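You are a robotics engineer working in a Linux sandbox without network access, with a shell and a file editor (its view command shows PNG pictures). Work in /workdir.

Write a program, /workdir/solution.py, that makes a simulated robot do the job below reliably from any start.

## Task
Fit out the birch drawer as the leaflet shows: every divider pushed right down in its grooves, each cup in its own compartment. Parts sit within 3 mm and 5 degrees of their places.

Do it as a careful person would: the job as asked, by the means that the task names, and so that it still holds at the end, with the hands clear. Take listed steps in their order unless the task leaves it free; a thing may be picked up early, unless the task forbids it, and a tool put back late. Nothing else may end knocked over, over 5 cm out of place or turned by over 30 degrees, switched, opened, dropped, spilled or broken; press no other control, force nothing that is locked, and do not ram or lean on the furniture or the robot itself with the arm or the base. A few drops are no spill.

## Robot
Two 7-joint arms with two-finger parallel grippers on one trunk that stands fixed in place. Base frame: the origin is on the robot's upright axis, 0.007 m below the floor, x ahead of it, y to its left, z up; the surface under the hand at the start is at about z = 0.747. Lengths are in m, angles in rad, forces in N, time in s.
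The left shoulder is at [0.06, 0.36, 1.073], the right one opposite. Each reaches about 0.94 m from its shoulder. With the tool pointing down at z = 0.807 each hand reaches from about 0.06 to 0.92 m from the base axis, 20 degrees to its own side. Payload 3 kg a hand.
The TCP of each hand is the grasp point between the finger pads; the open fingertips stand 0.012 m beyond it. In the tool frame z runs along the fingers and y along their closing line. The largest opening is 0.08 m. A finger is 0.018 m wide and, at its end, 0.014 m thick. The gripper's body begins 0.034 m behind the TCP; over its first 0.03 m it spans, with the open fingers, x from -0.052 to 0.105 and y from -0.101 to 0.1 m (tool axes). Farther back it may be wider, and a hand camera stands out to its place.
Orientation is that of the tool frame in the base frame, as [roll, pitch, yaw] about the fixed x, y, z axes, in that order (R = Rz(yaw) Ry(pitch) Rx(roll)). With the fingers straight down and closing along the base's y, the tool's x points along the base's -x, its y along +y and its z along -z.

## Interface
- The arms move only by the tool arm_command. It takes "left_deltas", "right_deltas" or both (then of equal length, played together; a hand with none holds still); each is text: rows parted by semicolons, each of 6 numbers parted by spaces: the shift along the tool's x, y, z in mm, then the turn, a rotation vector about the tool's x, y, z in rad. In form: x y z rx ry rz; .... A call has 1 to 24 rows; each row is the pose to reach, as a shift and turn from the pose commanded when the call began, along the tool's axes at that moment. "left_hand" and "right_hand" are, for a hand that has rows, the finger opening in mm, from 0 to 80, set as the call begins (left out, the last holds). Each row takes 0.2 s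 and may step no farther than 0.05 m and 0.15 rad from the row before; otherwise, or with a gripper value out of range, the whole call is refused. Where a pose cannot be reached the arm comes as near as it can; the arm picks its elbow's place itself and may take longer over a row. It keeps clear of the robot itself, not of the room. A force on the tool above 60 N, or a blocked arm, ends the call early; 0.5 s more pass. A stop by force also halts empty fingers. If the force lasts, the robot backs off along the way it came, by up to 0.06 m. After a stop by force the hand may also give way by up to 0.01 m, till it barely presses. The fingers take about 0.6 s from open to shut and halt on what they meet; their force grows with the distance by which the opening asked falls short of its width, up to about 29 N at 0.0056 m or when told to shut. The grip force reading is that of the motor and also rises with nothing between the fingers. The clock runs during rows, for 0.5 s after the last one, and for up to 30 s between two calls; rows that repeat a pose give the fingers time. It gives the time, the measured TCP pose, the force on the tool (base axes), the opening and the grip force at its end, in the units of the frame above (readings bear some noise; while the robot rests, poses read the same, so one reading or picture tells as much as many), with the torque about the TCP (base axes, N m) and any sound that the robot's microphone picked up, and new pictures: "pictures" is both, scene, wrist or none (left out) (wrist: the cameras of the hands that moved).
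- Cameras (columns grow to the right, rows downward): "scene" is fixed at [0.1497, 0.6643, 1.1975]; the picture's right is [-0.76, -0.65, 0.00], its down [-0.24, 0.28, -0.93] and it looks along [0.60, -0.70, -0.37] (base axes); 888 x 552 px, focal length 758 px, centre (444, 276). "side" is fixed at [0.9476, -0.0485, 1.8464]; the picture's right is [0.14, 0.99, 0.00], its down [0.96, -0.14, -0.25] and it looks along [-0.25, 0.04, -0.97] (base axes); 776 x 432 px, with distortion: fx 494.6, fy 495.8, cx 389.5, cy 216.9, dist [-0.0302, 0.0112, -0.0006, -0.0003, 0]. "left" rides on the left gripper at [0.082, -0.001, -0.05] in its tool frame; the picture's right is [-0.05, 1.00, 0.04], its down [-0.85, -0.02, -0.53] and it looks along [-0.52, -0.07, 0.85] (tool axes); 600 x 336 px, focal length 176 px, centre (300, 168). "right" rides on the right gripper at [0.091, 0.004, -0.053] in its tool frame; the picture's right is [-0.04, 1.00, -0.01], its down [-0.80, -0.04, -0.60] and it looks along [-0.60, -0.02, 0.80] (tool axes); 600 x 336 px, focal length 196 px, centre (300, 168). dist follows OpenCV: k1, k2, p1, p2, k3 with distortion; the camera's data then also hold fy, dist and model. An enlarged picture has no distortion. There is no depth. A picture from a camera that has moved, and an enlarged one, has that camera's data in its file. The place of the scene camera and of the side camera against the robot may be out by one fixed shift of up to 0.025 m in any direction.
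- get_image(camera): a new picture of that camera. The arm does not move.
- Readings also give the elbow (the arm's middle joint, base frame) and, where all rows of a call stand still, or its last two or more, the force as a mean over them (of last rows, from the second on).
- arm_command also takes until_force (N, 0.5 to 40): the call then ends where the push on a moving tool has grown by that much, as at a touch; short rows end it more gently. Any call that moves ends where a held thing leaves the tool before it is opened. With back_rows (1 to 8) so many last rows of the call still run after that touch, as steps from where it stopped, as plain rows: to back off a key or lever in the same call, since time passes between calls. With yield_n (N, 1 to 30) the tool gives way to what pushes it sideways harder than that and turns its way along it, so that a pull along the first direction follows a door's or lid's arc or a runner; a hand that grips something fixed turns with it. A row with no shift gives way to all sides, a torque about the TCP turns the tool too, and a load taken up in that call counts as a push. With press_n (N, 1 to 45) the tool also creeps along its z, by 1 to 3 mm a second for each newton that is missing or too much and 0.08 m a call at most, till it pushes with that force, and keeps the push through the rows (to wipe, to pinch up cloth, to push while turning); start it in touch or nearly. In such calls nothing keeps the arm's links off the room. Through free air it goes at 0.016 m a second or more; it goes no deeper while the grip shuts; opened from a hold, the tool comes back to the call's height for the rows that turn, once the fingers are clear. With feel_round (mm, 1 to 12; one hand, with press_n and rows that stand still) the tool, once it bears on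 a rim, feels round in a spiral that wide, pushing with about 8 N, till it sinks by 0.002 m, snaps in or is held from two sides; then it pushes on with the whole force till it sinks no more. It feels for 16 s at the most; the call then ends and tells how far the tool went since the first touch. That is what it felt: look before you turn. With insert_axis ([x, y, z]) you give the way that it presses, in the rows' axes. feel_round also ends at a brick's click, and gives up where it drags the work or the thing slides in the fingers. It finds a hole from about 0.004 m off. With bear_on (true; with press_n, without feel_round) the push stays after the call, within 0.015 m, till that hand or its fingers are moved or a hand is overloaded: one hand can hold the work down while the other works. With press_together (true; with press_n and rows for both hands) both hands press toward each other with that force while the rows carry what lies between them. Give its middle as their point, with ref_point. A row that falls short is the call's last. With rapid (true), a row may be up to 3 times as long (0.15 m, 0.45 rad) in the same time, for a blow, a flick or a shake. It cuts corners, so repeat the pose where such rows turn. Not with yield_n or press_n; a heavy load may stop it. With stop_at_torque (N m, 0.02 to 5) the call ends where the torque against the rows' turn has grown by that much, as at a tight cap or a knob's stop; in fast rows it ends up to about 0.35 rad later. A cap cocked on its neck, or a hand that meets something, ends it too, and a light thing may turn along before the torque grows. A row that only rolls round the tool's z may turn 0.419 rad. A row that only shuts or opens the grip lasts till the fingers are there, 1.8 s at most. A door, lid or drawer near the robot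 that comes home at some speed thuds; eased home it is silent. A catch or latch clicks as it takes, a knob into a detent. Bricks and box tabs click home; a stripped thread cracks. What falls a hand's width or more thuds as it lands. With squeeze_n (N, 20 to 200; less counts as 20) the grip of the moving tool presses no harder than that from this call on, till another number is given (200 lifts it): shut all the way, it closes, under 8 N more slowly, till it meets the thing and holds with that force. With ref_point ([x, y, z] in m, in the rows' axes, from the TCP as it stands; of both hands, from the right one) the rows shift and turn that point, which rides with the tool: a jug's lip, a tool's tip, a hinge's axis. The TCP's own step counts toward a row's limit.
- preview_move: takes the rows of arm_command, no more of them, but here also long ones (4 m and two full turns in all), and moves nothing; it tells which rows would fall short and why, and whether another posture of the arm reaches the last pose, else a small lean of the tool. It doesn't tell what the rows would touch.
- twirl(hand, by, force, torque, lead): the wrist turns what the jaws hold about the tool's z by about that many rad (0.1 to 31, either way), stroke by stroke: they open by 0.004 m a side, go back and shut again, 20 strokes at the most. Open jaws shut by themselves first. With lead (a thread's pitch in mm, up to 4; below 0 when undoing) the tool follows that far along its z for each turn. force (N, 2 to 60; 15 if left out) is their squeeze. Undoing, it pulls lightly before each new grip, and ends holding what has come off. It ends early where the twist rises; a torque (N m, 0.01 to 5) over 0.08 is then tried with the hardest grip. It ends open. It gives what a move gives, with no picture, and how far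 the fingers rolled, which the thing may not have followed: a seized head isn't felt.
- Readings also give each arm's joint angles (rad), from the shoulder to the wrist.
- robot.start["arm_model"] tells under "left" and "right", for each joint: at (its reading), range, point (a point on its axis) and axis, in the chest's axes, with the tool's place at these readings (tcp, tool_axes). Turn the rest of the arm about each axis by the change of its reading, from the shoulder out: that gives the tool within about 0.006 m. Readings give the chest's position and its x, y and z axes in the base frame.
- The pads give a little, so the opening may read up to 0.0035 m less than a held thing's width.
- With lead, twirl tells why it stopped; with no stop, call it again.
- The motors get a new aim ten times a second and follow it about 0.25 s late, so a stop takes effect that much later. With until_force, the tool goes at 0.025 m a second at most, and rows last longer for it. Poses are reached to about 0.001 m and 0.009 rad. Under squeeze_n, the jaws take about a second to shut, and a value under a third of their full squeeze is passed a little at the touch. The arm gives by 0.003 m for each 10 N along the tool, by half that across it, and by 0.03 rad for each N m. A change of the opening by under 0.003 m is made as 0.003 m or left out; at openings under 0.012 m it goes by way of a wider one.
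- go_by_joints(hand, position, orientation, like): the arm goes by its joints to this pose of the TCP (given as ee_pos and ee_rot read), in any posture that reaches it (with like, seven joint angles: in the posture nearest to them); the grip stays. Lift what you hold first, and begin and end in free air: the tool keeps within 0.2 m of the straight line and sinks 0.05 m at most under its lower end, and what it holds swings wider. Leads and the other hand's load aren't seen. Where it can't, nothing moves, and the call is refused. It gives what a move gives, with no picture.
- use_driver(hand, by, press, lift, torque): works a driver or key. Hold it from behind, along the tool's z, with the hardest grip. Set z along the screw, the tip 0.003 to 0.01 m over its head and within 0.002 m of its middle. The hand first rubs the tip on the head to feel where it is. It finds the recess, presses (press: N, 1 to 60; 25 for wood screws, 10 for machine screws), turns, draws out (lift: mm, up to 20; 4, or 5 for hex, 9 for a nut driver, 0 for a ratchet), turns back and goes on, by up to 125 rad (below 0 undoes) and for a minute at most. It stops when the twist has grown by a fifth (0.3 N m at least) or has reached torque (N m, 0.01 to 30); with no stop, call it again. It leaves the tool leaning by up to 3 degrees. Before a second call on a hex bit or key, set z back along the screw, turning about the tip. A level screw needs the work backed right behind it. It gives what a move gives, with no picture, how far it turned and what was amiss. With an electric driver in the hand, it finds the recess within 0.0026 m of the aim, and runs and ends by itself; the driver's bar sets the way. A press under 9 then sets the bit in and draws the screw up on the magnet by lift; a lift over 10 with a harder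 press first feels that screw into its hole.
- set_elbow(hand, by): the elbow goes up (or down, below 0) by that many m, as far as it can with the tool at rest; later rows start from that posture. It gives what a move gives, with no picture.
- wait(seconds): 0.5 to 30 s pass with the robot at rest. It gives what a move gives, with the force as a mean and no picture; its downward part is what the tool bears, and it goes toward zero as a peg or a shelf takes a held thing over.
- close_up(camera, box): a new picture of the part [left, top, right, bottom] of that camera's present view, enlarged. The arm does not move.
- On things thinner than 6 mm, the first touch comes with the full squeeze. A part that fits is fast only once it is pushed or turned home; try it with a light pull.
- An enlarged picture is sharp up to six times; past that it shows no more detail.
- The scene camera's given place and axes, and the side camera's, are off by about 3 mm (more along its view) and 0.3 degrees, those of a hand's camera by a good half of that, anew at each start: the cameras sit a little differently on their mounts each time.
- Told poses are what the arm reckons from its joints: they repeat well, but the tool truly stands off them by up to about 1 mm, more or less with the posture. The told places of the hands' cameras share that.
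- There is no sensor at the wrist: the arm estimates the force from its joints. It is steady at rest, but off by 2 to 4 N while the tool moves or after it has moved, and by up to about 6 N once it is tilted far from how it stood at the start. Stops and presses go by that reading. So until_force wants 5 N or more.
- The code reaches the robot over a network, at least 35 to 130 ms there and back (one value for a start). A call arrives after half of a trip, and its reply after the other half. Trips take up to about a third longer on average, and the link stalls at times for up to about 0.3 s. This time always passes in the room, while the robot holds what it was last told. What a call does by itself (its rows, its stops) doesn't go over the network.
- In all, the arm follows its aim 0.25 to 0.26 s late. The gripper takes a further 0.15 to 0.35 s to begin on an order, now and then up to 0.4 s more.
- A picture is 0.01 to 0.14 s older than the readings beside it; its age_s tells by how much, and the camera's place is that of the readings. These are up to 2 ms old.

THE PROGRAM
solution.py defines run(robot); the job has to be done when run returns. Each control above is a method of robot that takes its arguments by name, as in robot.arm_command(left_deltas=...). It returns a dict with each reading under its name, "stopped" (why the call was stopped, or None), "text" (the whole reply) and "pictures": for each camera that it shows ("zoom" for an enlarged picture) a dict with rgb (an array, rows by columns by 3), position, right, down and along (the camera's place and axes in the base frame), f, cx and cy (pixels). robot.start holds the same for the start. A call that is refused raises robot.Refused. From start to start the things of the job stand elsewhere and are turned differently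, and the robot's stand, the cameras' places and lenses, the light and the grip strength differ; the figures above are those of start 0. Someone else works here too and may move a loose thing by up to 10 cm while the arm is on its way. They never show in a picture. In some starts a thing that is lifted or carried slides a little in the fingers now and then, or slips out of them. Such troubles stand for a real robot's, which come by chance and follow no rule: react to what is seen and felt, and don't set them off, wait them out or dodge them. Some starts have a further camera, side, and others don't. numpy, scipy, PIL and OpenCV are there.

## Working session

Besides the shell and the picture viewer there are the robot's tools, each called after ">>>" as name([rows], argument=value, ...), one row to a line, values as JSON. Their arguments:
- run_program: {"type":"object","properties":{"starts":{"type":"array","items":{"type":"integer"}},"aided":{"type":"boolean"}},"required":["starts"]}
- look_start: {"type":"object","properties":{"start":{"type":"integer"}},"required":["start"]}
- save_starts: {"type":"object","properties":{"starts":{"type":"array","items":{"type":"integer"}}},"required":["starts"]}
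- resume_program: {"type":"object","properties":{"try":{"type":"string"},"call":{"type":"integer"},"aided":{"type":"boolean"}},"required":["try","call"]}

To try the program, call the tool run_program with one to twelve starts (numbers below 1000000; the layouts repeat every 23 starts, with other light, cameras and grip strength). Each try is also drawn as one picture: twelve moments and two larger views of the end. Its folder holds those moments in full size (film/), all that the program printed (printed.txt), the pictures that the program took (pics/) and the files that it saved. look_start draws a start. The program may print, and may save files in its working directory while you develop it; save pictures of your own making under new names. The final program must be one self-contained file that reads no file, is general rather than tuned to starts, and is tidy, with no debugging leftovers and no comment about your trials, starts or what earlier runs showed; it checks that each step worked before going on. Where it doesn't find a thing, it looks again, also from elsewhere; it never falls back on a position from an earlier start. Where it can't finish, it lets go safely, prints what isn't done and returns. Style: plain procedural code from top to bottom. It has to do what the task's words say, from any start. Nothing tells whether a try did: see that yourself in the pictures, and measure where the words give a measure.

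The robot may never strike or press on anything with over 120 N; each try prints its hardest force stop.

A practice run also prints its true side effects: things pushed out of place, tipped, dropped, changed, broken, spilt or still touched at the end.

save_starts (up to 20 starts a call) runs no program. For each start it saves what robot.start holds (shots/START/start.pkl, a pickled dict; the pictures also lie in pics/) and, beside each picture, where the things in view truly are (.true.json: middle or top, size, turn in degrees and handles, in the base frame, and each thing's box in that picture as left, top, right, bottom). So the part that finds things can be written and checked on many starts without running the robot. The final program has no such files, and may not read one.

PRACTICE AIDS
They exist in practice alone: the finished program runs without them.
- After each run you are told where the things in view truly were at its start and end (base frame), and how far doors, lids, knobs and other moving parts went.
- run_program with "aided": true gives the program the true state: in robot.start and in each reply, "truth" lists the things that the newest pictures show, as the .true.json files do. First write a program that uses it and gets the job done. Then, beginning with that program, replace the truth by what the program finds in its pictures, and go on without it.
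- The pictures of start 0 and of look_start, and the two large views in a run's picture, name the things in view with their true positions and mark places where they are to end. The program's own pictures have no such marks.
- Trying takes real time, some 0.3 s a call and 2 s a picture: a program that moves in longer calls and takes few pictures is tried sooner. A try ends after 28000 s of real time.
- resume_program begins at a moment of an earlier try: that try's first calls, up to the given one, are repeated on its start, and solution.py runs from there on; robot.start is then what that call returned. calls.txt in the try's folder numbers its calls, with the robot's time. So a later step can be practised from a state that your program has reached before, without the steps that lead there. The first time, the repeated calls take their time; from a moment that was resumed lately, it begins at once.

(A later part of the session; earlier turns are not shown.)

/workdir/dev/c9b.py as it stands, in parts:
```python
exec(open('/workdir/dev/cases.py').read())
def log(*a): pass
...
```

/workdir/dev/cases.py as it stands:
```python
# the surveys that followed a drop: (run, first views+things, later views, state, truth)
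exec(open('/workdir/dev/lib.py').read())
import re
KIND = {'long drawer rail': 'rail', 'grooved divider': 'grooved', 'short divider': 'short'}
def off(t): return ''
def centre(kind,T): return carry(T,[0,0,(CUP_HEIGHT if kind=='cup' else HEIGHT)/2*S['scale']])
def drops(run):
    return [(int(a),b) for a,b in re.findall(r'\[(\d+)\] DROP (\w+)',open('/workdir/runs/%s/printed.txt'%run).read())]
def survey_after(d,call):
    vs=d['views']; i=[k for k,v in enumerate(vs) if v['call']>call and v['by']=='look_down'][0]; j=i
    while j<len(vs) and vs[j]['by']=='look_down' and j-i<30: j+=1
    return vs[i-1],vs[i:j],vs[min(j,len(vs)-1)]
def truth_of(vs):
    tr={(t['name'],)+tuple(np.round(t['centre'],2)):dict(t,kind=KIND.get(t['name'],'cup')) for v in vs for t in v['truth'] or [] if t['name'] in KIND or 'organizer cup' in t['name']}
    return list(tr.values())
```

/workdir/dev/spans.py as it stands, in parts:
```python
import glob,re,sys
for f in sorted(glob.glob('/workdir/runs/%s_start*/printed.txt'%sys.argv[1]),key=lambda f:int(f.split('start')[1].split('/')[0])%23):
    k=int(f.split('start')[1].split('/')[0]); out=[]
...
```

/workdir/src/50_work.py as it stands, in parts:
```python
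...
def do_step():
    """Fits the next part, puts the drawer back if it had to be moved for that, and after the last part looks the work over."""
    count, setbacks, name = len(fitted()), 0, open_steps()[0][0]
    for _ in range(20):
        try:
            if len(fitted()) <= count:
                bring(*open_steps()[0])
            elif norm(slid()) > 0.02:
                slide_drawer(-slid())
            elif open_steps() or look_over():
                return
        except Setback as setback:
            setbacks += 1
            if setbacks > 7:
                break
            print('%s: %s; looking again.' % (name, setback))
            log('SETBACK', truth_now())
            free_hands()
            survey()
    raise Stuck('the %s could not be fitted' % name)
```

>>> run_program(starts=[312,313,314,315,316,317,318,319,320,321,322,332], aided=true)

```text
start 312: the program ran to its end; ended at 1740 s after 963 calls; force stops 0; side effects: none; picture: runs/070_start312/film.png
truly, at the start (base frame, m): birch drawer middle [0.608, 0.078, 0.764], turned -83.0 degrees; long drawer rail middle [0.816, 0.124, 0.762], turned 93.0 degrees; grooved divider middle [0.649, 0.531, 0.762], turned -175.0 degrees; grooved divider middle [0.653, 0.485, 0.762], turned -175.0 degrees; grooved divider middle [0.657, 0.439, 0.762], turned -175.0 degrees; grooved divider middle [0.661, 0.393, 0.762], turned -175.0 degrees; short divider middle [0.572, -0.206, 0.762], turned -92.0 degrees; short divider middle [0.616, -0.208, 0.762], turned -92.0 degrees; short divider middle [0.659, -0.209, 0.762], turned -92.0 degrees; short divider middle [0.702, -0.21, 0.762], turned -92.0 degrees; short divider middle [0.744, -0.215, 0.762], turned -92.0 degrees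; short divider middle [0.789, -0.213, 0.762], turned -92.0 degrees; short divider middle [0.832, -0.214, 0.762], turned -92.0 degrees; white organizer cup middle [0.556, -0.318, 0.765], turned -85.0 degrees; blue organizer cup middle [0.924, -0.18, 0.765], turned 86.0 degrees; red organizer cup middle [0.753, -0.306, 0.765], turned -94.0 degrees
truly, at the end (base frame, m): birch drawer middle [0.56, 0.071, 0.764], turned -82.0 degrees; long drawer rail middle [0.608, 0.079, 0.762], turned 98.0 degrees; grooved divider middle [0.504, 0.186, 0.762], turned -172.0 degrees; grooved divider middle [0.516, 0.106, 0.762], turned -172.0 degrees; grooved divider middle [0.527, 0.027, 0.762], turned -172.0 degrees; grooved divider middle [0.538, -0.053, 0.762], turned -172.0 degrees; short divider middle [0.631, 0.204, 0.762], turned 8.0 degrees; short divider middle [0.642, 0.124, 0.762], turned -172.0 degrees; short divider middle [0.653, 0.044, 0.762], turned -173.0 degrees; short divider middle [0.498, 0.225, 0.762], turned -81.0 degrees; short divider middle [0.551, 0.153, 0.762], turned -82.0 degrees; short divider middle [0.491, -0.018, 0.762], turned -82.0 degrees; short divider middle [0.543, -0.094, 0.762], turned -83.0 degrees; white organizer cup middle [0.624, 0.242, 0.771], turned -2.0 degrees; blue organizer cup middle [1.01, -0.266, 0.762], turned 50.0 degrees; red organizer cup middle [0.753, -0.306, 0.765], turned -94.0 degrees

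start 313: the program ran to its end; ended at 926 s after 505 calls; force stops 0; side effects: none; picture: runs/070_start313/film.png
truly, at the start (base frame, m): birch drawer middle [0.593, 0.085, 0.765], turned -90.0 degrees; long drawer rail middle [0.798, 0.158, 0.763], turned 98.0 degrees; grooved divider middle [0.644, 0.486, 0.763], turned -172.0 degrees; grooved divider middle [0.65, 0.44, 0.763], turned -172.0 degrees; grooved divider middle [0.656, 0.394, 0.763], turned -172.0 degrees; grooved divider middle [0.662, 0.348, 0.763], turned -172.0 degrees; short divider middle [0.585, -0.198, 0.763], turned -89.0 degrees; short divider middle [0.628, -0.197, 0.763], turned -89.0 degrees; short divider middle [0.672, -0.196, 0.763], turned -89.0 degrees; short divider middle [0.715, -0.195, 0.763], turned -89.0 degrees; short divider middle [0.759, -0.193, 0.763], turned -89.0 degrees; short divider middle [0.801, -0.185, 0.763], turned -89.0 degrees; short divider middle [0.846, -0.191, 0.763], turned -89.0 degrees; white organizer cup middle [0.629, -0.316, 0.765], turned -51.0 degrees; blue organizer cup middle [0.853, -0.359, 0.765], turned -168.0 degrees; red organizer cup middle [0.711, -0.326, 0.765], turned -55.0 degrees
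truly, at the end (base frame, m): birch drawer middle [0.59, 0.088, 0.765], turned -90.0 degrees; long drawer rail middle [0.639, 0.088, 0.763], turned 90.0 degrees; grooved divider middle [0.551, 0.209, 0.763], turned -180.0 degrees; grooved divider middle [0.551, 0.128, 0.763], turned -180.0 degrees; grooved divider middle [0.551, 0.047, 0.763], turned -180.0 degrees; grooved divider middle [0.551, -0.033, 0.763], turned -180.0 degrees; short divider middle [0.679, 0.209, 0.763], turned 0.0 degrees; short divider middle [0.68, 0.128, 0.763], turned -180.0 degrees; short divider middle [0.679, 0.048, 0.763], turned -180.0 degrees; short divider middle [0.55, 0.249, 0.763], turned -89.0 degrees; short divider middle [0.592, 0.17, 0.763], turned -90.0 degrees; short divider middle [0.51, 0.008, 0.763], turned -90.0 degrees; short divider middle [0.551, -0.073, 0.763], turned -91.0 degrees; white organizer cup middle [0.677, 0.25, 0.772], turned 40.0 degrees; blue organizer cup middle [0.678, 0.167, 0.772], turned -90.0 degrees; red organizer cup middle [0.679, 0.087, 0.772], turned -22.0 degrees

start 314: the program ran to its end; ended at 1111 s after 598 calls; force stops 0; side effects: none; picture: runs/070_start314/film.png
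truly, at the start (base frame, m): birch drawer middle [0.693, 0.013, 0.772], turned -103.0 degrees; long drawer rail middle [0.892, -0.078, 0.77], turned 77.0 degrees; grooved divider middle [0.763, 0.416, 0.77], turned 174.0 degrees; grooved divider middle [0.759, 0.368, 0.77], turned 175.0 degrees; grooved divider middle [0.755, 0.321, 0.77], turned 175.0 degrees; grooved divider middle [0.751, 0.274, 0.77], turned 175.0 degrees; short divider middle [0.518, -0.267, 0.77], turned -100.0 degrees; short divider middle [0.561, -0.274, 0.77], turned -100.0 degrees; short divider middle [0.605, -0.282, 0.77], turned -100.0 degrees; short divider middle [0.648, -0.289, 0.77], turned -100.0 degrees; short divider middle [0.692, -0.302, 0.77], turned -100.0 degrees; short divider middle [0.735, -0.304, 0.77], turned -100.0 degrees; short divider middle [0.779, -0.311, 0.77], turned -100.0 degrees; white organizer cup middle [0.904, -0.467, 0.773], turned -89.0 degrees; blue organizer cup middle [0.748, -0.431, 0.773], turned 112.0 degrees; red organizer cup middle [0.563, -0.41, 0.773], turned -72.0 degrees
truly, at the end (base frame, m): birch drawer middle [0.694, 0.013, 0.772], turned -103.0 degrees; long drawer rail middle [0.742, 0.003, 0.77], turned 77.0 degrees; grooved divider middle [0.627, -0.097, 0.77], turned 168.0 degrees; grooved divider middle [0.645, -0.017, 0.77], turned 168.0 degrees; grooved divider middle [0.663, 0.063, 0.77], turned 168.0 degrees; grooved divider middle [0.682, 0.143, 0.77], turned 168.0 degrees; short divider middle [0.81, 0.114, 0.77], turned -13.0 degrees; short divider middle [0.791, 0.034, 0.77], turned -13.0 degrees; short divider middle [0.773, -0.046, 0.77], turned 167.0 degrees; short divider middle [0.691, 0.183, 0.77], turned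 -102.0 degrees; short divider middle [0.714, 0.094, 0.77], turned -104.0 degrees; short divider middle [0.595, -0.048, 0.77], turned -102.0 degrees; short divider middle [0.618, -0.137, 0.77], turned -103.0 degrees; white organizer cup middle [0.818, 0.154, 0.779], turned -29.0 degrees; blue organizer cup middle [0.801, 0.074, 0.779], turned 98.0 degrees; red organizer cup middle [0.782, -0.008, 0.779], turned 38.0 degrees

start 315: the program ran to its end; ended at 1255 s after 683 calls; force stops 0; side effects: none; picture: runs/070_start315/film.png
truly, at the start (base frame, m): birch drawer middle [0.692, -0.022, 0.769], turned -104.0 degrees; long drawer rail middle [0.899, -0.061, 0.767], turned 87.0 degrees; grooved divider middle [0.783, 0.38, 0.767], turned 179.0 degrees; grooved divider middle [0.782, 0.333, 0.767], turned 179.0 degrees; grooved divider middle [0.782, 0.285, 0.767], turned 179.0 degrees; grooved divider middle [0.781, 0.238, 0.767], turned 179.0 degrees; short divider middle [0.609, -0.313, 0.767], turned -98.0 degrees; short divider middle [0.655, -0.306, 0.767], turned -100.0 degrees; short divider middle [0.698, -0.321, 0.767], turned -98.0 degrees; short divider middle [0.741, -0.331, 0.767], turned -98.0 degrees; short divider middle [0.785, -0.337, 0.767], turned -98.0 degrees; short divider middle [0.829, -0.343, 0.767], turned -98.0 degrees; short divider middle [0.873, -0.35, 0.767], turned -98.0 degrees; white organizer cup middle [0.832, -0.529, 0.77], turned -129.0 degrees; blue organizer cup middle [0.541, -0.379, 0.77], turned 105.0 degrees; red organizer cup middle [0.737, -0.417, 0.77], turned -74.0 degrees
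truly, at the end (base frame, m): birch drawer middle [0.691, -0.021, 0.769], turned -103.0 degrees; long drawer rail middle [0.74, -0.032, 0.767], turned 77.0 degrees; grooved divider middle [0.624, -0.132, 0.767], turned 167.0 degrees; grooved divider middle [0.642, -0.052, 0.767], turned 167.0 degrees; grooved divider middle [0.66, 0.028, 0.767], turned 167.0 degrees; grooved divider middle [0.679, 0.109, 0.767], turned 167.0 degrees; short divider middle [0.808, 0.079, 0.767], turned -13.0 degrees; short divider middle [0.788, -0.001, 0.767], turned 167.0 degrees; short divider middle [0.77, -0.082, 0.767], turned 167.0 degrees; short divider middle [0.688, 0.149, 0.767], turned -102.0 degrees; short divider middle [0.711, 0.06, 0.768], turned -103.0 degrees; short divider middle [0.592, -0.083, 0.767], turned -103.0 degrees; short divider middle [0.614, -0.172, 0.767], turned -103.0 degrees; white organizer cup middle [0.817, 0.119, 0.776], turned 84.0 degrees; blue organizer cup middle [0.797, 0.039, 0.776], turned 177.0 degrees; red organizer cup middle [0.78, -0.043, 0.776], turned 7.0 degrees

start 316: the program ran to its end; ended at 994 s after 569 calls; force stops 0; side effects: none; picture: runs/070_start316/film.png
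truly, at the start (base frame, m): birch drawer middle [0.623, -0.022, 0.775], turned -91.0 degrees; long drawer rail middle [0.801, -0.039, 0.773], turned 94.0 degrees; grooved divider middle [0.528, 0.379, 0.773], turned 179.0 degrees; grooved divider middle [0.528, 0.334, 0.773], turned 179.0 degrees; grooved divider middle [0.527, 0.29, 0.773], turned 179.0 degrees; grooved divider middle [0.527, 0.245, 0.773], turned 179.0 degrees; short divider middle [0.496, -0.283, 0.773], turned -89.0 degrees; short divider middle [0.538, -0.283, 0.773], turned -89.0 degrees; short divider middle [0.58, -0.292, 0.773], turned -88.0 degrees; short divider middle [0.621, -0.281, 0.773], turned -89.0 degrees; short divider middle [0.662, -0.28, 0.773], turned -89.0 degrees; short divider middle [0.704, -0.279, 0.773], turned -89.0 degrees; short divider middle [0.746, -0.279, 0.773], turned -89.0 degrees; white organizer cup middle [0.724, -0.363, 0.775], turned -82.0 degrees; blue organizer cup middle [0.566, -0.42, 0.775], turned -61.0 degrees; red organizer cup middle [0.905, -0.353, 0.775], turned -86.0 degrees
truly, at the end (base frame, m): birch drawer middle [0.623, -0.022, 0.775], turned -91.0 degrees; long drawer rail middle [0.67, -0.022, 0.773], turned 89.0 degrees; grooved divider middle [0.583, -0.136, 0.773], turned 179.0 degrees; grooved divider middle [0.585, -0.059, 0.773], turned 179.0 degrees; grooved divider middle [0.587, 0.018, 0.773], turned 179.0 degrees; grooved divider middle [0.589, 0.095, 0.773], turned 179.0 degrees; short divider middle [0.712, 0.092, 0.773], turned 178.0 degrees; short divider middle [0.709, 0.015, 0.773], turned 178.0 degrees; short divider middle [0.708, -0.063, 0.773], turned 178.0 degrees; short divider middle [0.589, 0.133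, 0.773], turned -91.0 degrees; short divider middle [0.628, 0.057, 0.773], turned -91.0 degrees; short divider middle [0.545, -0.096, 0.773], turned -92.0 degrees; short divider middle [0.582, -0.174, 0.773], turned -92.0 degrees; white organizer cup middle [0.711, 0.129, 0.781], turned -72.0 degrees; blue organizer cup middle [0.71, 0.052, 0.781], turned -16.0 degrees; red organizer cup middle [0.707, -0.024, 0.781], turned -42.0 degrees

start 317: the program ran to its end; ended at 1443 s after 757 calls; force stops 0; side effects: none; picture: runs/070_start317/film.png
truly, at the start (base frame, m): birch drawer middle [0.656, -0.024, 0.765], turned -87.0 degrees; long drawer rail middle [0.851, -0.008, 0.763], turned 88.0 degrees; grooved divider middle [0.746, 0.437, 0.763], turned 167.0 degrees; grooved divider middle [0.735, 0.39, 0.763], turned 167.0 degrees; grooved divider middle [0.724, 0.344, 0.763], turned 167.0 degrees; grooved divider middle [0.713, 0.297, 0.763], turned 167.0 degrees; short divider middle [0.611, -0.302, 0.763], turned -91.0 degrees; short divider middle [0.655, -0.309, 0.763], turned -91.0 degrees; short divider middle [0.7, -0.299, 0.763], turned -91.0 degrees; short divider middle [0.745, -0.299, 0.763], turned -91.0 degrees; short divider middle [0.79, -0.311, 0.763], turned -92.0 degrees; short divider middle [0.835, -0.3, 0.763], turned -91.0 degrees; short divider middle [0.879, -0.3, 0.763], turned -91.0 degrees; white organizer cup middle [0.802, -0.427, 0.766], turned -81.0 degrees; blue organizer cup middle [0.906, -0.403, 0.766], turned 23.0 degrees; red organizer cup middle [0.66, -0.403, 0.766], turned -123.0 degrees
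truly, at the end (base frame, m): birch drawer middle [0.652, -0.024, 0.765], turned -87.0 degrees; long drawer rail middle [0.702, -0.02, 0.763], turned 93.0 degrees; grooved divider middle [0.619, -0.15, 0.763], turned -177.0 degrees; grooved divider middle [0.614, -0.067, 0.763], turned -177.0 degrees; grooved divider middle [0.605, 0.099, 0.763], turned -177.0 degrees; grooved divider middle [0.609, 0.016, 0.763], turned 3.0 degrees; short divider middle [0.737, 0.106, 0.763], turned -177.0 degrees; short divider middle [0.741, 0.023, 0.763], turned -177.0 degrees; short divider middle [0.746, -0.06, 0.763], turned -177.0 degrees; short divider middle [0.602, 0.14, 0.763], turned -86.0 degrees; short divider middle [0.65, 0.061, 0.763], turned -87.0 degrees; short divider middle [0.574, -0.11, 0.763], turned -87.0 degrees; short divider middle [0.62, -0.192, 0.763], turned -88.0 degrees; white organizer cup middle [0.733, 0.147, 0.772], turned -5.0 degrees; blue organizer cup middle [0.738, 0.064, 0.772], turned 27.0 degrees; red organizer cup middle [0.742, -0.018, 0.772], turned -88.0 degrees

start 318: the program ran to its end; ended at 878 s after 472 calls; force stops 0; side effects: none; picture: runs/070_start318/film.png
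truly, at the start (base frame, m): birch drawer middle [0.607, -0.013, 0.768], turned -80.0 degrees; long drawer rail middle [0.794, -0.02, 0.766], turned 99.0 degrees; grooved divider middle [0.735, 0.425, 0.766], turned 178.0 degrees; grooved divider middle [0.734, 0.382, 0.766], turned 178.0 degrees; grooved divider middle [0.733, 0.34, 0.766], turned 178.0 degrees; grooved divider middle [0.731, 0.297, 0.766], turned 178.0 degrees; short divider middle [0.506, -0.304, 0.766], turned -91.0 degrees; short divider middle [0.545, -0.305, 0.766], turned -91.0 degrees; short divider middle [0.585, -0.289, 0.766], turned -89.0 degrees; short divider middle [0.625, -0.291, 0.766], turned -90.0 degrees; short divider middle [0.664, -0.307, 0.766], turned -91.0 degrees; short divider middle [0.704, -0.308, 0.766], turned -91.0 degrees; short divider middle [0.744, -0.308, 0.766], turned -91.0 degrees; white organizer cup middle [0.492, -0.43, 0.769], turned -116.0 degrees; blue organizer cup middle [0.908, -0.354, 0.769], turned -15.0 degrees; red organizer cup middle [0.698, -0.42, 0.769], turned -111.0 degrees
truly, at the end (base frame, m): birch drawer middle [0.609, -0.011, 0.768], turned -79.0 degrees; long drawer rail middle [0.653, -0.002, 0.766], turned 101.0 degrees; grooved divider middle [0.595, -0.126, 0.766], turned -169.0 degrees; grooved divider middle [0.581, -0.054, 0.766], turned -169.0 degrees; grooved divider middle [0.567, 0.019, 0.766], turned -169.0 degrees; grooved divider middle [0.554, 0.091, 0.766], turned -169.0 degrees; short divider middle [0.668, 0.113, 0.766], turned -170.0 degrees; short divider middle [0.682, 0.041, 0.766], turned -170.0 degrees; short divider middle [0.696, -0.032, 0.766], turned -170.0 degrees; short divider middle [0.546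, 0.127, 0.766], turned -78.0 degrees; short divider middle [0.597, 0.062, 0.766], turned -80.0 degrees; short divider middle [0.551, -0.097, 0.766], turned -79.0 degrees; short divider middle [0.601, -0.162, 0.766], turned -80.0 degrees; white organizer cup middle [0.662, 0.149, 0.774], turned -122.0 degrees; blue organizer cup middle [0.675, 0.078, 0.774], turned 16.0 degrees; red organizer cup middle [0.689, 0.003, 0.774], turned -73.0 degrees

start 319: the program ran to its end; ended at 993 s after 550 calls; force stops 0; side effects: none; picture: runs/070_start319/film.png
truly, at the start (base frame, m): birch drawer middle [0.661, -0.077, 0.776], turned -93.0 degrees; long drawer rail middle [0.864, -0.059, 0.774], turned 83.0 degrees; grooved divider middle [0.721, 0.389, 0.774], turned 173.0 degrees; grooved divider middle [0.715, 0.342, 0.774], turned 173.0 degrees; grooved divider middle [0.709, 0.296, 0.774], turned 173.0 degrees; grooved divider middle [0.696, 0.25, 0.774], turned 172.0 degrees; short divider middle [0.553, -0.346, 0.774], turned -96.0 degrees; short divider middle [0.597, -0.35, 0.774], turned -96.0 degrees; short divider middle [0.641, -0.355, 0.774], turned -96.0 degrees; short divider middle [0.685, -0.359, 0.774], turned -96.0 degrees; short divider middle [0.729, -0.363, 0.774], turned -96.0 degrees; short divider middle [0.771, -0.374, 0.774], turned -96.0 degrees; short divider middle [0.819, -0.358, 0.774], turned -96.0 degrees; white organizer cup middle [0.564, -0.442, 0.777], turned -123.0 degrees; blue organizer cup middle [0.706, -0.463, 0.777], turned -76.0 degrees; red organizer cup middle [0.924, -0.465, 0.777], turned -56.0 degrees
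truly, at the end (base frame, m): birch drawer middle [0.656, -0.077, 0.776], turned -93.0 degrees; long drawer rail middle [0.706, -0.079, 0.774], turned 87.0 degrees; grooved divider middle [0.61, -0.197, 0.774], turned 177.0 degrees; grooved divider middle [0.614, -0.115, 0.774], turned 177.0 degrees; grooved divider middle [0.618, -0.034, 0.774], turned 177.0 degrees; grooved divider middle [0.623, 0.048, 0.774], turned 177.0 degrees; short divider middle [0.752, 0.042, 0.774], turned 177.0 degrees; short divider middle [0.748, -0.04, 0.774], turned 177.0 degrees; short divider middle [0.744, -0.122, 0.774], turned 177.0 degrees; short divider middle [0.624, 0.089, 0.774], turned -92.0 degrees; short divider middle [0.663, 0.007, 0.774], turned -93.0 degrees; short divider middle [0.57, -0.153, 0.774], turned -93.0 degrees; short divider middle [0.607, -0.237, 0.774], turned -94.0 degrees; white organizer cup middle [0.754, 0.083, 0.783], turned -115.0 degrees; blue organizer cup middle [0.749, 0.0, 0.783], turned -64.0 degrees; red organizer cup middle [0.745, -0.081, 0.783], turned 16.0 degrees

start 320: the program ran to its end; ended at 1018 s after 549 calls; force stops 0; side effects: none; picture: runs/070_start320/film.png
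truly, at the start (base frame, m): birch drawer middle [0.674, -0.018, 0.777], turned -95.0 degrees; long drawer rail middle [0.879, 0.013, 0.775], turned 74.0 degrees; grooved divider middle [0.792, 0.384, 0.775], turned 156.0 degrees; grooved divider middle [0.773, 0.342, 0.775], turned 156.0 degrees; grooved divider middle [0.754, 0.301, 0.775], turned 156.0 degrees; grooved divider middle [0.736, 0.26, 0.775], turned 156.0 degrees; short divider middle [0.559, -0.281, 0.775], turned -99.0 degrees; short divider middle [0.601, -0.288, 0.775], turned -99.0 degrees; short divider middle [0.643, -0.294, 0.775], turned -99.0 degrees; short divider middle [0.685, -0.301, 0.775], turned -99.0 degrees; short divider middle [0.726, -0.308, 0.775], turned -99.0 degrees; short divider middle [0.766, -0.325, 0.775], turned -101.0 degrees; short divider middle [0.81, -0.321, 0.775], turned -99.0 degrees; white organizer cup middle [0.573, -0.418, 0.778], turned -99.0 degrees; blue organizer cup middle [0.816, -0.456, 0.778], turned -25.0 degrees; red organizer cup middle [0.692, -0.428, 0.778], turned -118.0 degrees
truly, at the end (base frame, m): birch drawer middle [0.673, -0.02, 0.777], turned -95.0 degrees; long drawer rail middle [0.721, -0.024, 0.775], turned 85.0 degrees; grooved divider middle [0.626, -0.134, 0.775], turned 175.0 degrees; grooved divider middle [0.632, -0.056, 0.775], turned 175.0 degrees; grooved divider middle [0.638, 0.022, 0.775], turned 175.0 degrees; grooved divider middle [0.644, 0.101, 0.775], turned 175.0 degrees; short divider middle [0.77, 0.09, 0.775], turned -4.0 degrees; short divider middle [0.763, 0.012, 0.775], turned 176.0 degrees; short divider middle [0.757, -0.066, 0.775], turned 176.0 degrees; short divider middle [0.647, 0.14,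 0.775], turned -94.0 degrees; short divider middle [0.682, 0.059, 0.775], turned -94.0 degrees; short divider middle [0.589, -0.091, 0.775], turned -94.0 degrees; short divider middle [0.622, -0.173, 0.775], turned -96.0 degrees; white organizer cup middle [0.771, 0.129, 0.784], turned -29.0 degrees; blue organizer cup middle [0.764, 0.052, 0.784], turned 31.0 degrees; red organizer cup middle [0.759, -0.026, 0.784], turned -61.0 degrees

start 321: the program ran to its end; ended at 1278 s after 683 calls; force stops 0; side effects: none; picture: runs/070_start321/film.png
truly, at the start (base frame, m): birch drawer middle [0.694, -0.024, 0.764], turned -89.0 degrees; long drawer rail middle [0.901, -0.084, 0.762], turned 84.0 degrees; grooved divider middle [0.718, 0.351, 0.762], turned -171.0 degrees; grooved divider middle [0.724, 0.307, 0.762], turned -171.0 degrees; grooved divider middle [0.731, 0.264, 0.762], turned -171.0 degrees; grooved divider middle [0.737, 0.22, 0.762], turned -171.0 degrees; short divider middle [0.595, -0.333, 0.762], turned -91.0 degrees; short divider middle [0.637, -0.341, 0.762], turned -91.0 degrees; short divider middle [0.677, -0.344, 0.762], turned -91.0 degrees; short divider middle [0.719, -0.336, 0.762], turned -91.0 degrees; short divider middle [0.761, -0.331, 0.762], turned -92.0 degrees; short divider middle [0.802, -0.338, 0.762], turned -91.0 degrees; short divider middle [0.843, -0.339, 0.762], turned -91.0 degrees; white organizer cup middle [0.946, -0.322, 0.765], turned -103.0 degrees; blue organizer cup middle [0.61, -0.44, 0.765], turned -11.0 degrees; red organizer cup middle [0.763, -0.478, 0.765], turned -74.0 degrees
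truly, at the end (base frame, m): birch drawer middle [0.697, -0.026, 0.764], turned -90.0 degrees; long drawer rail middle [0.744, -0.026, 0.762], turned 90.0 degrees; grooved divider middle [0.659, 0.089, 0.762], turned -180.0 degrees; grooved divider middle [0.66, 0.012, 0.762], turned -180.0 degrees; grooved divider middle [0.66, -0.065, 0.762], turned -180.0 degrees; grooved divider middle [0.661, -0.141, 0.762], turned -180.0 degrees; short divider middle [0.782, 0.089, 0.762], turned 1.0 degrees; short divider middle [0.782, -0.064, 0.762], turned -179.0 degrees; short divider middle [0.658, 0.126, 0.762], turned -89.0 degrees; short divider middle [0.782, 0.013, 0.762], turned -179.0 degrees; short divider middle [0.699, 0.051, 0.762], turned -89.0 degrees; short divider middle [0.621, -0.102, 0.762], turned -90.0 degrees; short divider middle [0.66, -0.179, 0.762], turned -91.0 degrees; white organizer cup middle [0.78, 0.127, 0.771], turned -91.0 degrees; blue organizer cup middle [0.78, 0.05, 0.771], turned 117.0 degrees; red organizer cup middle [0.782, -0.026, 0.771], turned 28.0 degrees

start 322: the program ran to its end; ended at 999 s after 539 calls; force stops 0; side effects: none; picture: runs/070_start322/film.png
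truly, at the start (base frame, m): birch drawer middle [0.682, 0.013, 0.775], turned -88.0 degrees; long drawer rail middle [0.849, 0.002, 0.773], turned 94.0 degrees; grooved divider middle [0.73, 0.385, 0.773], turned -169.0 degrees; grooved divider middle [0.737, 0.344, 0.773], turned -169.0 degrees; grooved divider middle [0.745, 0.303, 0.773], turned -169.0 degrees; grooved divider middle [0.753, 0.262, 0.773], turned -169.0 degrees; short divider middle [0.554, -0.254, 0.773], turned -101.0 degrees; short divider middle [0.592, -0.262, 0.773], turned -101.0 degrees; short divider middle [0.63, -0.269, 0.773], turned -101.0 degrees; short divider middle [0.668, -0.276, 0.773], turned -101.0 degrees; short divider middle [0.706, -0.284, 0.773], turned -101.0 degrees; short divider middle [0.745, -0.291, 0.773], turned -101.0 degrees; short divider middle [0.783, -0.299, 0.773], turned -101.0 degrees; white organizer cup middle [0.654, -0.386, 0.776], turned -106.0 degrees; blue organizer cup middle [0.944, -0.442, 0.776], turned -52.0 degrees; red organizer cup middle [0.798, -0.437, 0.776], turned -105.0 degrees
truly, at the end (base frame, m): birch drawer middle [0.682, 0.014, 0.775], turned -88.0 degrees; long drawer rail middle [0.726, 0.016, 0.773], turned 92.0 degrees; grooved divider middle [0.644, 0.121, 0.773], turned -178.0 degrees; grooved divider middle [0.646, 0.049, 0.773], turned -178.0 degrees; grooved divider middle [0.648, -0.023, 0.773], turned -178.0 degrees; grooved divider middle [0.651, -0.095, 0.773], turned -178.0 degrees; short divider middle [0.759, 0.125, 0.773], turned 2.0 degrees; short divider middle [0.76, 0.053, 0.773], turned 2.0 degrees; short divider middle [0.764, -0.019, 0.773], turned -179.0 degrees; short divider middle [0.642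, 0.157, 0.773], turned -87.0 degrees; short divider middle [0.682, 0.086, 0.773], turned -88.0 degrees; short divider middle [0.613, -0.061, 0.773], turned -88.0 degrees; short divider middle [0.652, -0.13, 0.773], turned -89.0 degrees; white organizer cup middle [0.756, 0.16, 0.781], turned -27.0 degrees; blue organizer cup middle [0.758, 0.088, 0.781], turned -167.0 degrees; red organizer cup middle [0.761, 0.017, 0.781], turned 2.0 degrees

start 332: the program ran to its end; ended at 913 s after 497 calls; force stops 0; side effects: none; picture: runs/070_start332/film.png
truly, at the start (base frame, m): birch drawer middle [0.646, -0.02, 0.763], turned -95.0 degrees; long drawer rail middle [0.874, 0.018, 0.761], turned 95.0 degrees; grooved divider middle [0.713, 0.383, 0.761], turned 179.0 degrees; grooved divider middle [0.712, 0.337, 0.761], turned 179.0 degrees; grooved divider middle [0.711, 0.292, 0.761], turned 179.0 degrees; grooved divider middle [0.711, 0.247, 0.761], turned 179.0 degrees; short divider middle [0.44, -0.302, 0.761], turned -94.0 degrees; short divider middle [0.482, -0.305, 0.761], turned -94.0 degrees; short divider middle [0.524, -0.301, 0.761], turned -93.0 degrees; short divider middle [0.566, -0.31, 0.761], turned -94.0 degrees; short divider middle [0.608, -0.319, 0.761], turned -92.0 degrees; short divider middle [0.651, -0.316, 0.761], turned -94.0 degrees; short divider middle [0.693, -0.319, 0.761], turned -94.0 degrees; white organizer cup middle [0.785, -0.329, 0.764], turned -82.0 degrees; blue organizer cup middle [0.788, -0.405, 0.764], turned -5.0 degrees; red organizer cup middle [0.679, -0.471, 0.764], turned -61.0 degrees
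truly, at the end (base frame, m): birch drawer middle [0.647, -0.021, 0.763], turned -95.0 degrees; long drawer rail middle [0.694, -0.024, 0.761], turned 85.0 degrees; grooved divider middle [0.598, -0.134, 0.761], turned 175.0 degrees; grooved divider middle [0.605, -0.056, 0.761], turned 175.0 degrees; grooved divider middle [0.613, 0.023, 0.761], turned 175.0 degrees; grooved divider middle [0.62, 0.101, 0.761], turned 175.0 degrees; short divider middle [0.744, 0.089, 0.761], turned 174.0 degrees; short divider middle [0.737, 0.011, 0.761], turned 174.0 degrees; short divider middle [0.73, -0.067, 0.761], turned 174.0 degrees; short divider middle [0.623, 0.14, 0.761], turned -94.0 degrees; short divider middle [0.657, 0.059, 0.761], turned -95.0 degrees; short divider middle [0.562, -0.09, 0.761], turned -95.0 degrees; short divider middle [0.594, -0.172, 0.761], turned -96.0 degrees; white organizer cup middle [0.747, 0.128, 0.77], turned -11.0 degrees; blue organizer cup middle [0.741, 0.048, 0.77], turned 94.0 degrees; red organizer cup middle [0.732, -0.028, 0.77], turned -20.0 degrees
```

```bash
cd /workdir; for r in runs/070_start*; do echo "$(basename $r) minseat $(grep seated $r/printed.txt | awk '{print $NF}' | sort -n | head -1) n $(grep -c seated $r/printed.txt) miss $(grep -c MISSED $r/printed.txt) D2 $(grep -c D2 $r/printed.txt) $(grep -h 'looking again' $r/printed.txt | sed 's/; looking again.//' | tr '\n' '|' | cut -c1-200)"; done; n=$(grep -n "blue cup \(relay\|direct\)" runs/070_start312/printed.txt | head -1 | cut -d: -f1); tail -n +$n runs/070_start312/printed.txt | sed 's/  */ /g; s/organizer //g' | cut -c1-170 | head -50
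```

```text
070_start312 minseat  n 0 miss 0 D2 12 blue cup: the arm could not go on|blue cup: there is no way to take it|blue cup: there is no way to take it|blue cup: there is no way to take it|blue cup: it is not seen|blue cup: it is not seen|blue 
070_start313 minseat 0.40 n 12 miss 0 D2 12 
070_start314 minseat 0.38 n 12 miss 0 D2 12 red cup: the fingers missed the part|
070_start315 minseat 0.43 n 12 miss 0 D2 12 
070_start316 minseat 0.46 n 12 miss 0 D2 12 
070_start317 minseat 0.52 n 12 miss 0 D2 12 rail: the arm could not go on|grooved divider: the arm could not go on|grooved divider: the arm could not go on|
070_start318 minseat 0.35 n 12 miss 0 D2 12 
070_start319 minseat 0.27 n 24 miss 0 D2 12 
070_start320 minseat 0.39 n 12 miss 0 D2 12 
070_start321 minseat 0.26 n 36 miss 1 D2 13 
070_start322 minseat 0.48 n 12 miss 0 D2 12 
070_start332 minseat 0.47 n 12 miss 0 D2 12 
[460] blue cup relay right cost 1.9 span 60 [-1.64 -0.44 53.11] pitch -0.60 roll 0.00
[463] relocate cup [ 0.88 0.73 0. -0. -0. -0. ] 0.68
[464] at [-0.2 0.18 -0.1 0.71 1. 0.17] [-0.3, 1.6, 0.1]
[465] shut 0.0592 44.1
[467] REPLY stopped in row 5 (right hand): the held thing left the tool; the commanded pose is now the measured one stopped in row 5 (right hand): the held thing left the
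blue cup: the arm could not go on; looking again.
[468] SETBACK [('birch drawer', [0.606, 0.077, 0.764], -82.0, 0), ('blue cup', [1.01, -0.266, 0.762], 50.0, 89)]
[499] follow [-0.09 -0.3 -0.18 2.11 1.06 1.43]
[499] found cup 0.44 [ 752.91 -307.1 732.4 ] 0 0 [0.09 1.1 ]
[539] follow [ 0.13 -0. -0. 0. 0. -0.45]
[539] hollow 0 -50.40026020641135
[539] found cup 0.32 [ 987.26 -245.82 760.2 ] 50 88 [ 22.74 -20.18]
[539] colours [-0.32 0.23] ('red cup', 'blue cup')
[539] blue cup relay None
[539] pull 0.047027917979330695
[542] drawer [ 0.93 0.46 0.23 -0.19 -0.37 -0.1 ] 0.97
[553] follow [-47.59 -0.03 -0.21 0.19 0.37 -0.67]
[553] blue cup relay None
[553] blue cup relay None
blue cup: there is no way to take it; looking again.
[554] SETBACK [('birch drawer', [0.56, 0.071, 0.764], -82.0, 0), ('blue cup', [1.01, -0.266, 0.762], 50.0, 89)]
[583] follow [0.13 0.03 0. 0. 0. 0.48]
[583] found cup 0.46 [ 753.12 -307.27 732.4 ] 0 0 [-0.12 1.27]
[621] follow [ 0.01 0.05 0. -0. 0. 0.83]
[621] hollow 0 -48.94888618597647
[621] found cup 0.23 [ 987.51 -245.75 759.95] 48 88 [ 22.49 -20.25]
[621] colours [-0.31 0.23] ('red cup', 'blue cup')
[621] blue cup relay None
[621] blue cup relay None
blue cup: there is no way to take it; looking again.
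[622] SETBACK [('birch drawer', [0.56, 0.071, 0.764], -82.0, 0), ('blue cup', [1.01, -0.266, 0.762], 50.0, 89)]
[651] follow [-0.08 -0.01 -0. 0. -0. -0.68]
[651] found cup 0.47 [ 752.91 -307.15 732.4 ] 0 0 [0.09 1.15]
[689] follow [ 0.09 0.02 0. -0. 0. 0.58]
[689] hollow 0 -55.063665088215316
[689] found cup 0.18 [ 987.21 -245.59 759.97] 54 88 [ 22.79 -20.41]
[689] colours [-0.32 0.23] ('red cup', 'blue cup')
[689] blue cup relay None
[689] blue cup relay None
blue cup: there is no way to take it; looking again.
[690] SETBACK [('birch drawer', [0.56, 0.071, 0.764], -82.0, 0), ('blue cup', [1.01, -0.266, 0.762], 50.0, 89)]
[719] follow [-0.07 -0.13 -0. 0. -0. -0.63]
[719] found cup 0.45 [ 753.07 -307.15 732.4 ] 0 0 [-0.07 1.15]
[757] follow [ 0.03 0.19 0. -0. 0. 0.66]
[757] colours [-0.32] ('red cup',)
blue cup: it is not seen; looking again.
[758] SETBACK [('birch drawer', [0.56, 0.071, 0.764], -82.0, 0), ('blue cup', [1.01, -0.266, 0.762], 50.0, 89)]
[787] follow [-0.04 -0.08 -0. 0. -0. -0.49]
[787] found cup 0.47 [ 752.9 -307.23 732.4 ] 0 0 [0.1 1.23]
[825] follow [0.14 0.1 0. 0. 0. 0.59]
```

View /workdir/runs/070_start312/film.png

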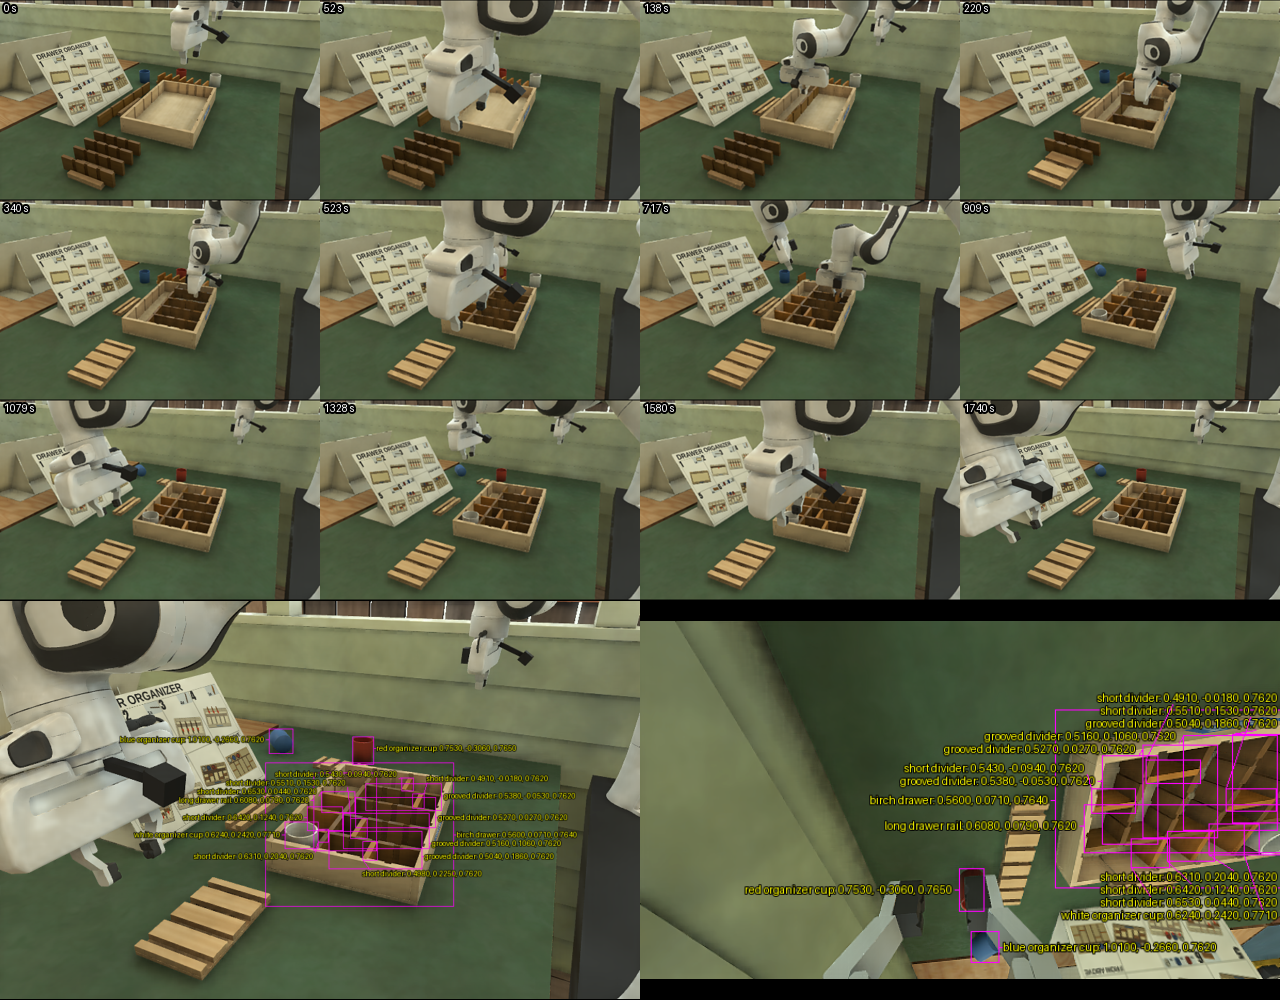

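```bash
cd /workdir; for r in 319 321; do grep -E "cup off|cup direct|cup relay" runs/070_start$r/printed.txt | sed 's/  */ /g' | cut -c1-60 | tail -11; grep -B0 -A3 "seated short" runs/070_start$r/printed.txt | grep relocate | sed 's/  */ /g'; done; grep -B8 -A12 MISSED runs/070_start321/printed.txt | grep -v register | sed 's/  */ /g' | cut -c1-120
cat > dev/c13.py <<'E'
exec(open('/workdir/dev/cases.py').read())
for r in sorted(glob.glob('/workdir/runs/%s_start*'%sys.argv[1])):
    t=open(r+'/printed.txt').read()
    if 'seated' not in t: continue
    i=t.index('seated'); a=[np.array(x.split(),float) for x in re.findall(r'cup off \[(.*?)\]',t[:i])]; a=[x for x in a if norm(x)<1.8]
    b=re.findall(r'relocate cup \[(.*?)\] (\S+)',t[i:])[:3]
    print(r[-3:],['%.1f/%.1f(%s)'%(norm(x),norm(np.array(y.split(),float)[:2]),s) for x,(y,s) in zip(a,b)])
E
python3 dev/c13.py 070
```

```text
[453] white cup direct right cost 1.3 span 4 [ -7.47 -27.88 
[469] cup off [-0.59 0.48]
[469] blue cup direct right cost 0.1 span 4 [ -7.47 -27.88 6
[485] cup off [-0.85 0.81]
[485] red cup relay right cost 1.6 span 61 [-1.44 0. 54.24] 
[497] red cup direct right cost 0.0 span 4 [20.41 20.41 63.1
[512] cup off [-1.17 0.92]
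[523] blue cup direct right cost 0.1 span 4 [-20.41 20.41 63
[537] cup off [-0.93 0.06]
[523] relocate cup [-0.53 0.04 -0. 0. -0. 0. ] 0.75
[523] relocate cup [ 0.37 3.37 -0. 0. -0. 0. ] 0.66
[523] relocate cup [0.28 1.33 0. 0. 0. 0. ] 0.61
[548] relocate cup [-0.54 -0. -0. 0. -0. -0. ] 0.74
[548] relocate cup [-1.19 -0.52 -0. -0. -0. 0. ] 0.62
[548] relocate cup [ 1.21 1.02 0. -0. -0. 0. ] 0.65
[550] white cup direct left cost 0.0 span 4 [-13.41 -23.22 5
[564] cup off [ 0.02 -0.71]
[564] blue cup relay right cost 0.0 span 4 [ -6.94 -25.9 58.
[584] blue cup direct left cost 0.2 span 4 [26.82 0. 58.72] 
[600] cup off [-0.67 -0.95]
[600] red cup direct right cost 0.5 span 4 [ 0. 26.82 58.72]
[617] cup off [-0.24 -1.45]
[628] white cup direct left cost 0.1 span 4 [-18.96 -18.96 5
[643] cup off [-0.57 -0.38]
[653] red cup direct right cost 0.5 span 4 [ 0. 26.82 58.72]
[668] cup off [ 0.2 -0.38]
[628] relocate cup [-2.38 0.47 -0. 0. 0. 0. ] 0.71
[628] relocate cup [-1.37 1.45 -0. 0. 0. -0. ] 0.71
[628] relocate cup [ 2.56 0.6 -0. 0. -0. -0. ] 0.80
[653] relocate cup [-2.49 0.53 -0. 0. 0. -0. ] 0.71
[653] relocate cup [-1.46 1.51 -0. 0. 0. 0. ] 0.70
[653] relocate cup [ 2.38 0.61 -0. 0. -0. -0. ] 0.82
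[679] relocate cup [-2.08 0.02 -0. 0. 0. 0. ] 0.69
[679] relocate cup [-1.68 1.82 -0. 0. 0. 0. ] 0.69
[679] relocate cup [ 2.37 0.76 -0. 0. -0. 0. ] 0.75
[217] part [ 1.95 0.04 -2.86 0.37 9.29 0.55] 0.76
[217] seat [ 1.5 -1.09 0. -0. -0. -13.31] span 3.0
[218] A [ 1.34 -0.49 2.5 1.34 -0.1 11.99]
[219] B [-0.42 -0.04 -3.71 -0.43 0.36 6.93]
[221] D [ -0.26 0.32 -14.69 -0.27 0.72 -3.57] [0.0, 0.8, 4.0]
[222] part [-3.69 0. 3.01 0. -4.3 -0. ] 0.63
[222] D2 [ -3.97 0.3 -12.07 -3.98 0.7 -0.24]
[222] MISSED THE GROOVE
[226] drawer [ 2.2 -0.78 0.1 -0.25 -0.13 -4.11] 0.81
[227] part [ 1.47 -0.01 -2.98 0.05 -11.19 0.65] 0.68
[227] seat [ 0.18 -0.34 -0. -0. 0. -4.15] span 0.4
[228] A [ 1.32 0.24 1.18 1.32 0.39 11.05]
[229] B [-1.37 0.03 -4.07 -1.37 0.01 5.97]
[231] D [ -0.02 0.27 -15.28 -0.02 -0.41 -5.23] [1.0, 1.5, 1.9]
[232] part [-0.56 0. 0.18 0. 8.64 0. ] 0.73
[232] D2 [ -0.58 0.27 -14.39 -0.58 -0.4 -5.76]
[233] depth 0.5
[234] pushed 0 [-0.8 0.23 0.02 -0.02 5.1 2.08] [2.0, 0.6, 7.8]
313 ['0.8/1.1(0.95)', '1.7/1.1(0.91)', '1.1/1.6(0.93)']
314 ['0.9/0.6(0.96)', '0.7/0.7(0.94)', '1.3/1.9(0.83)']
315 ['0.6/0.4(0.85)', '0.8/1.5(0.96)', '1.4/0.7(0.88)']
316 ['1.8/1.9(0.97)', '1.5/1.4(0.98)', '1.4/1.1(0.93)']
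317 ['0.9/0.8(0.98)', '0.6/1.7(0.94)', '1.7/0.7(0.93)']
318 ['0.6/1.4(0.64)', '1.1/0.5(0.85)', '1.1/1.5(0.64)']
319 ['0.8/0.5(0.75)', '1.2/3.4(0.66)', '1.5/1.4(0.61)']
320 ['1.7/1.4(0.91)', '1.3/0.5(0.78)', '0.2/0.9(0.87)']
321 ['0.7/2.4(0.71)', '1.2/2.0(0.71)', '1.5/2.6(0.80)']
322 ['0.9/1.7(0.94)', '1.3/1.0(0.95)', '1.6/1.5(0.96)']
332 ['0.4/0.6(0.92)', '0.9/1.3(0.91)', '0.9/1.7(0.88)']
```

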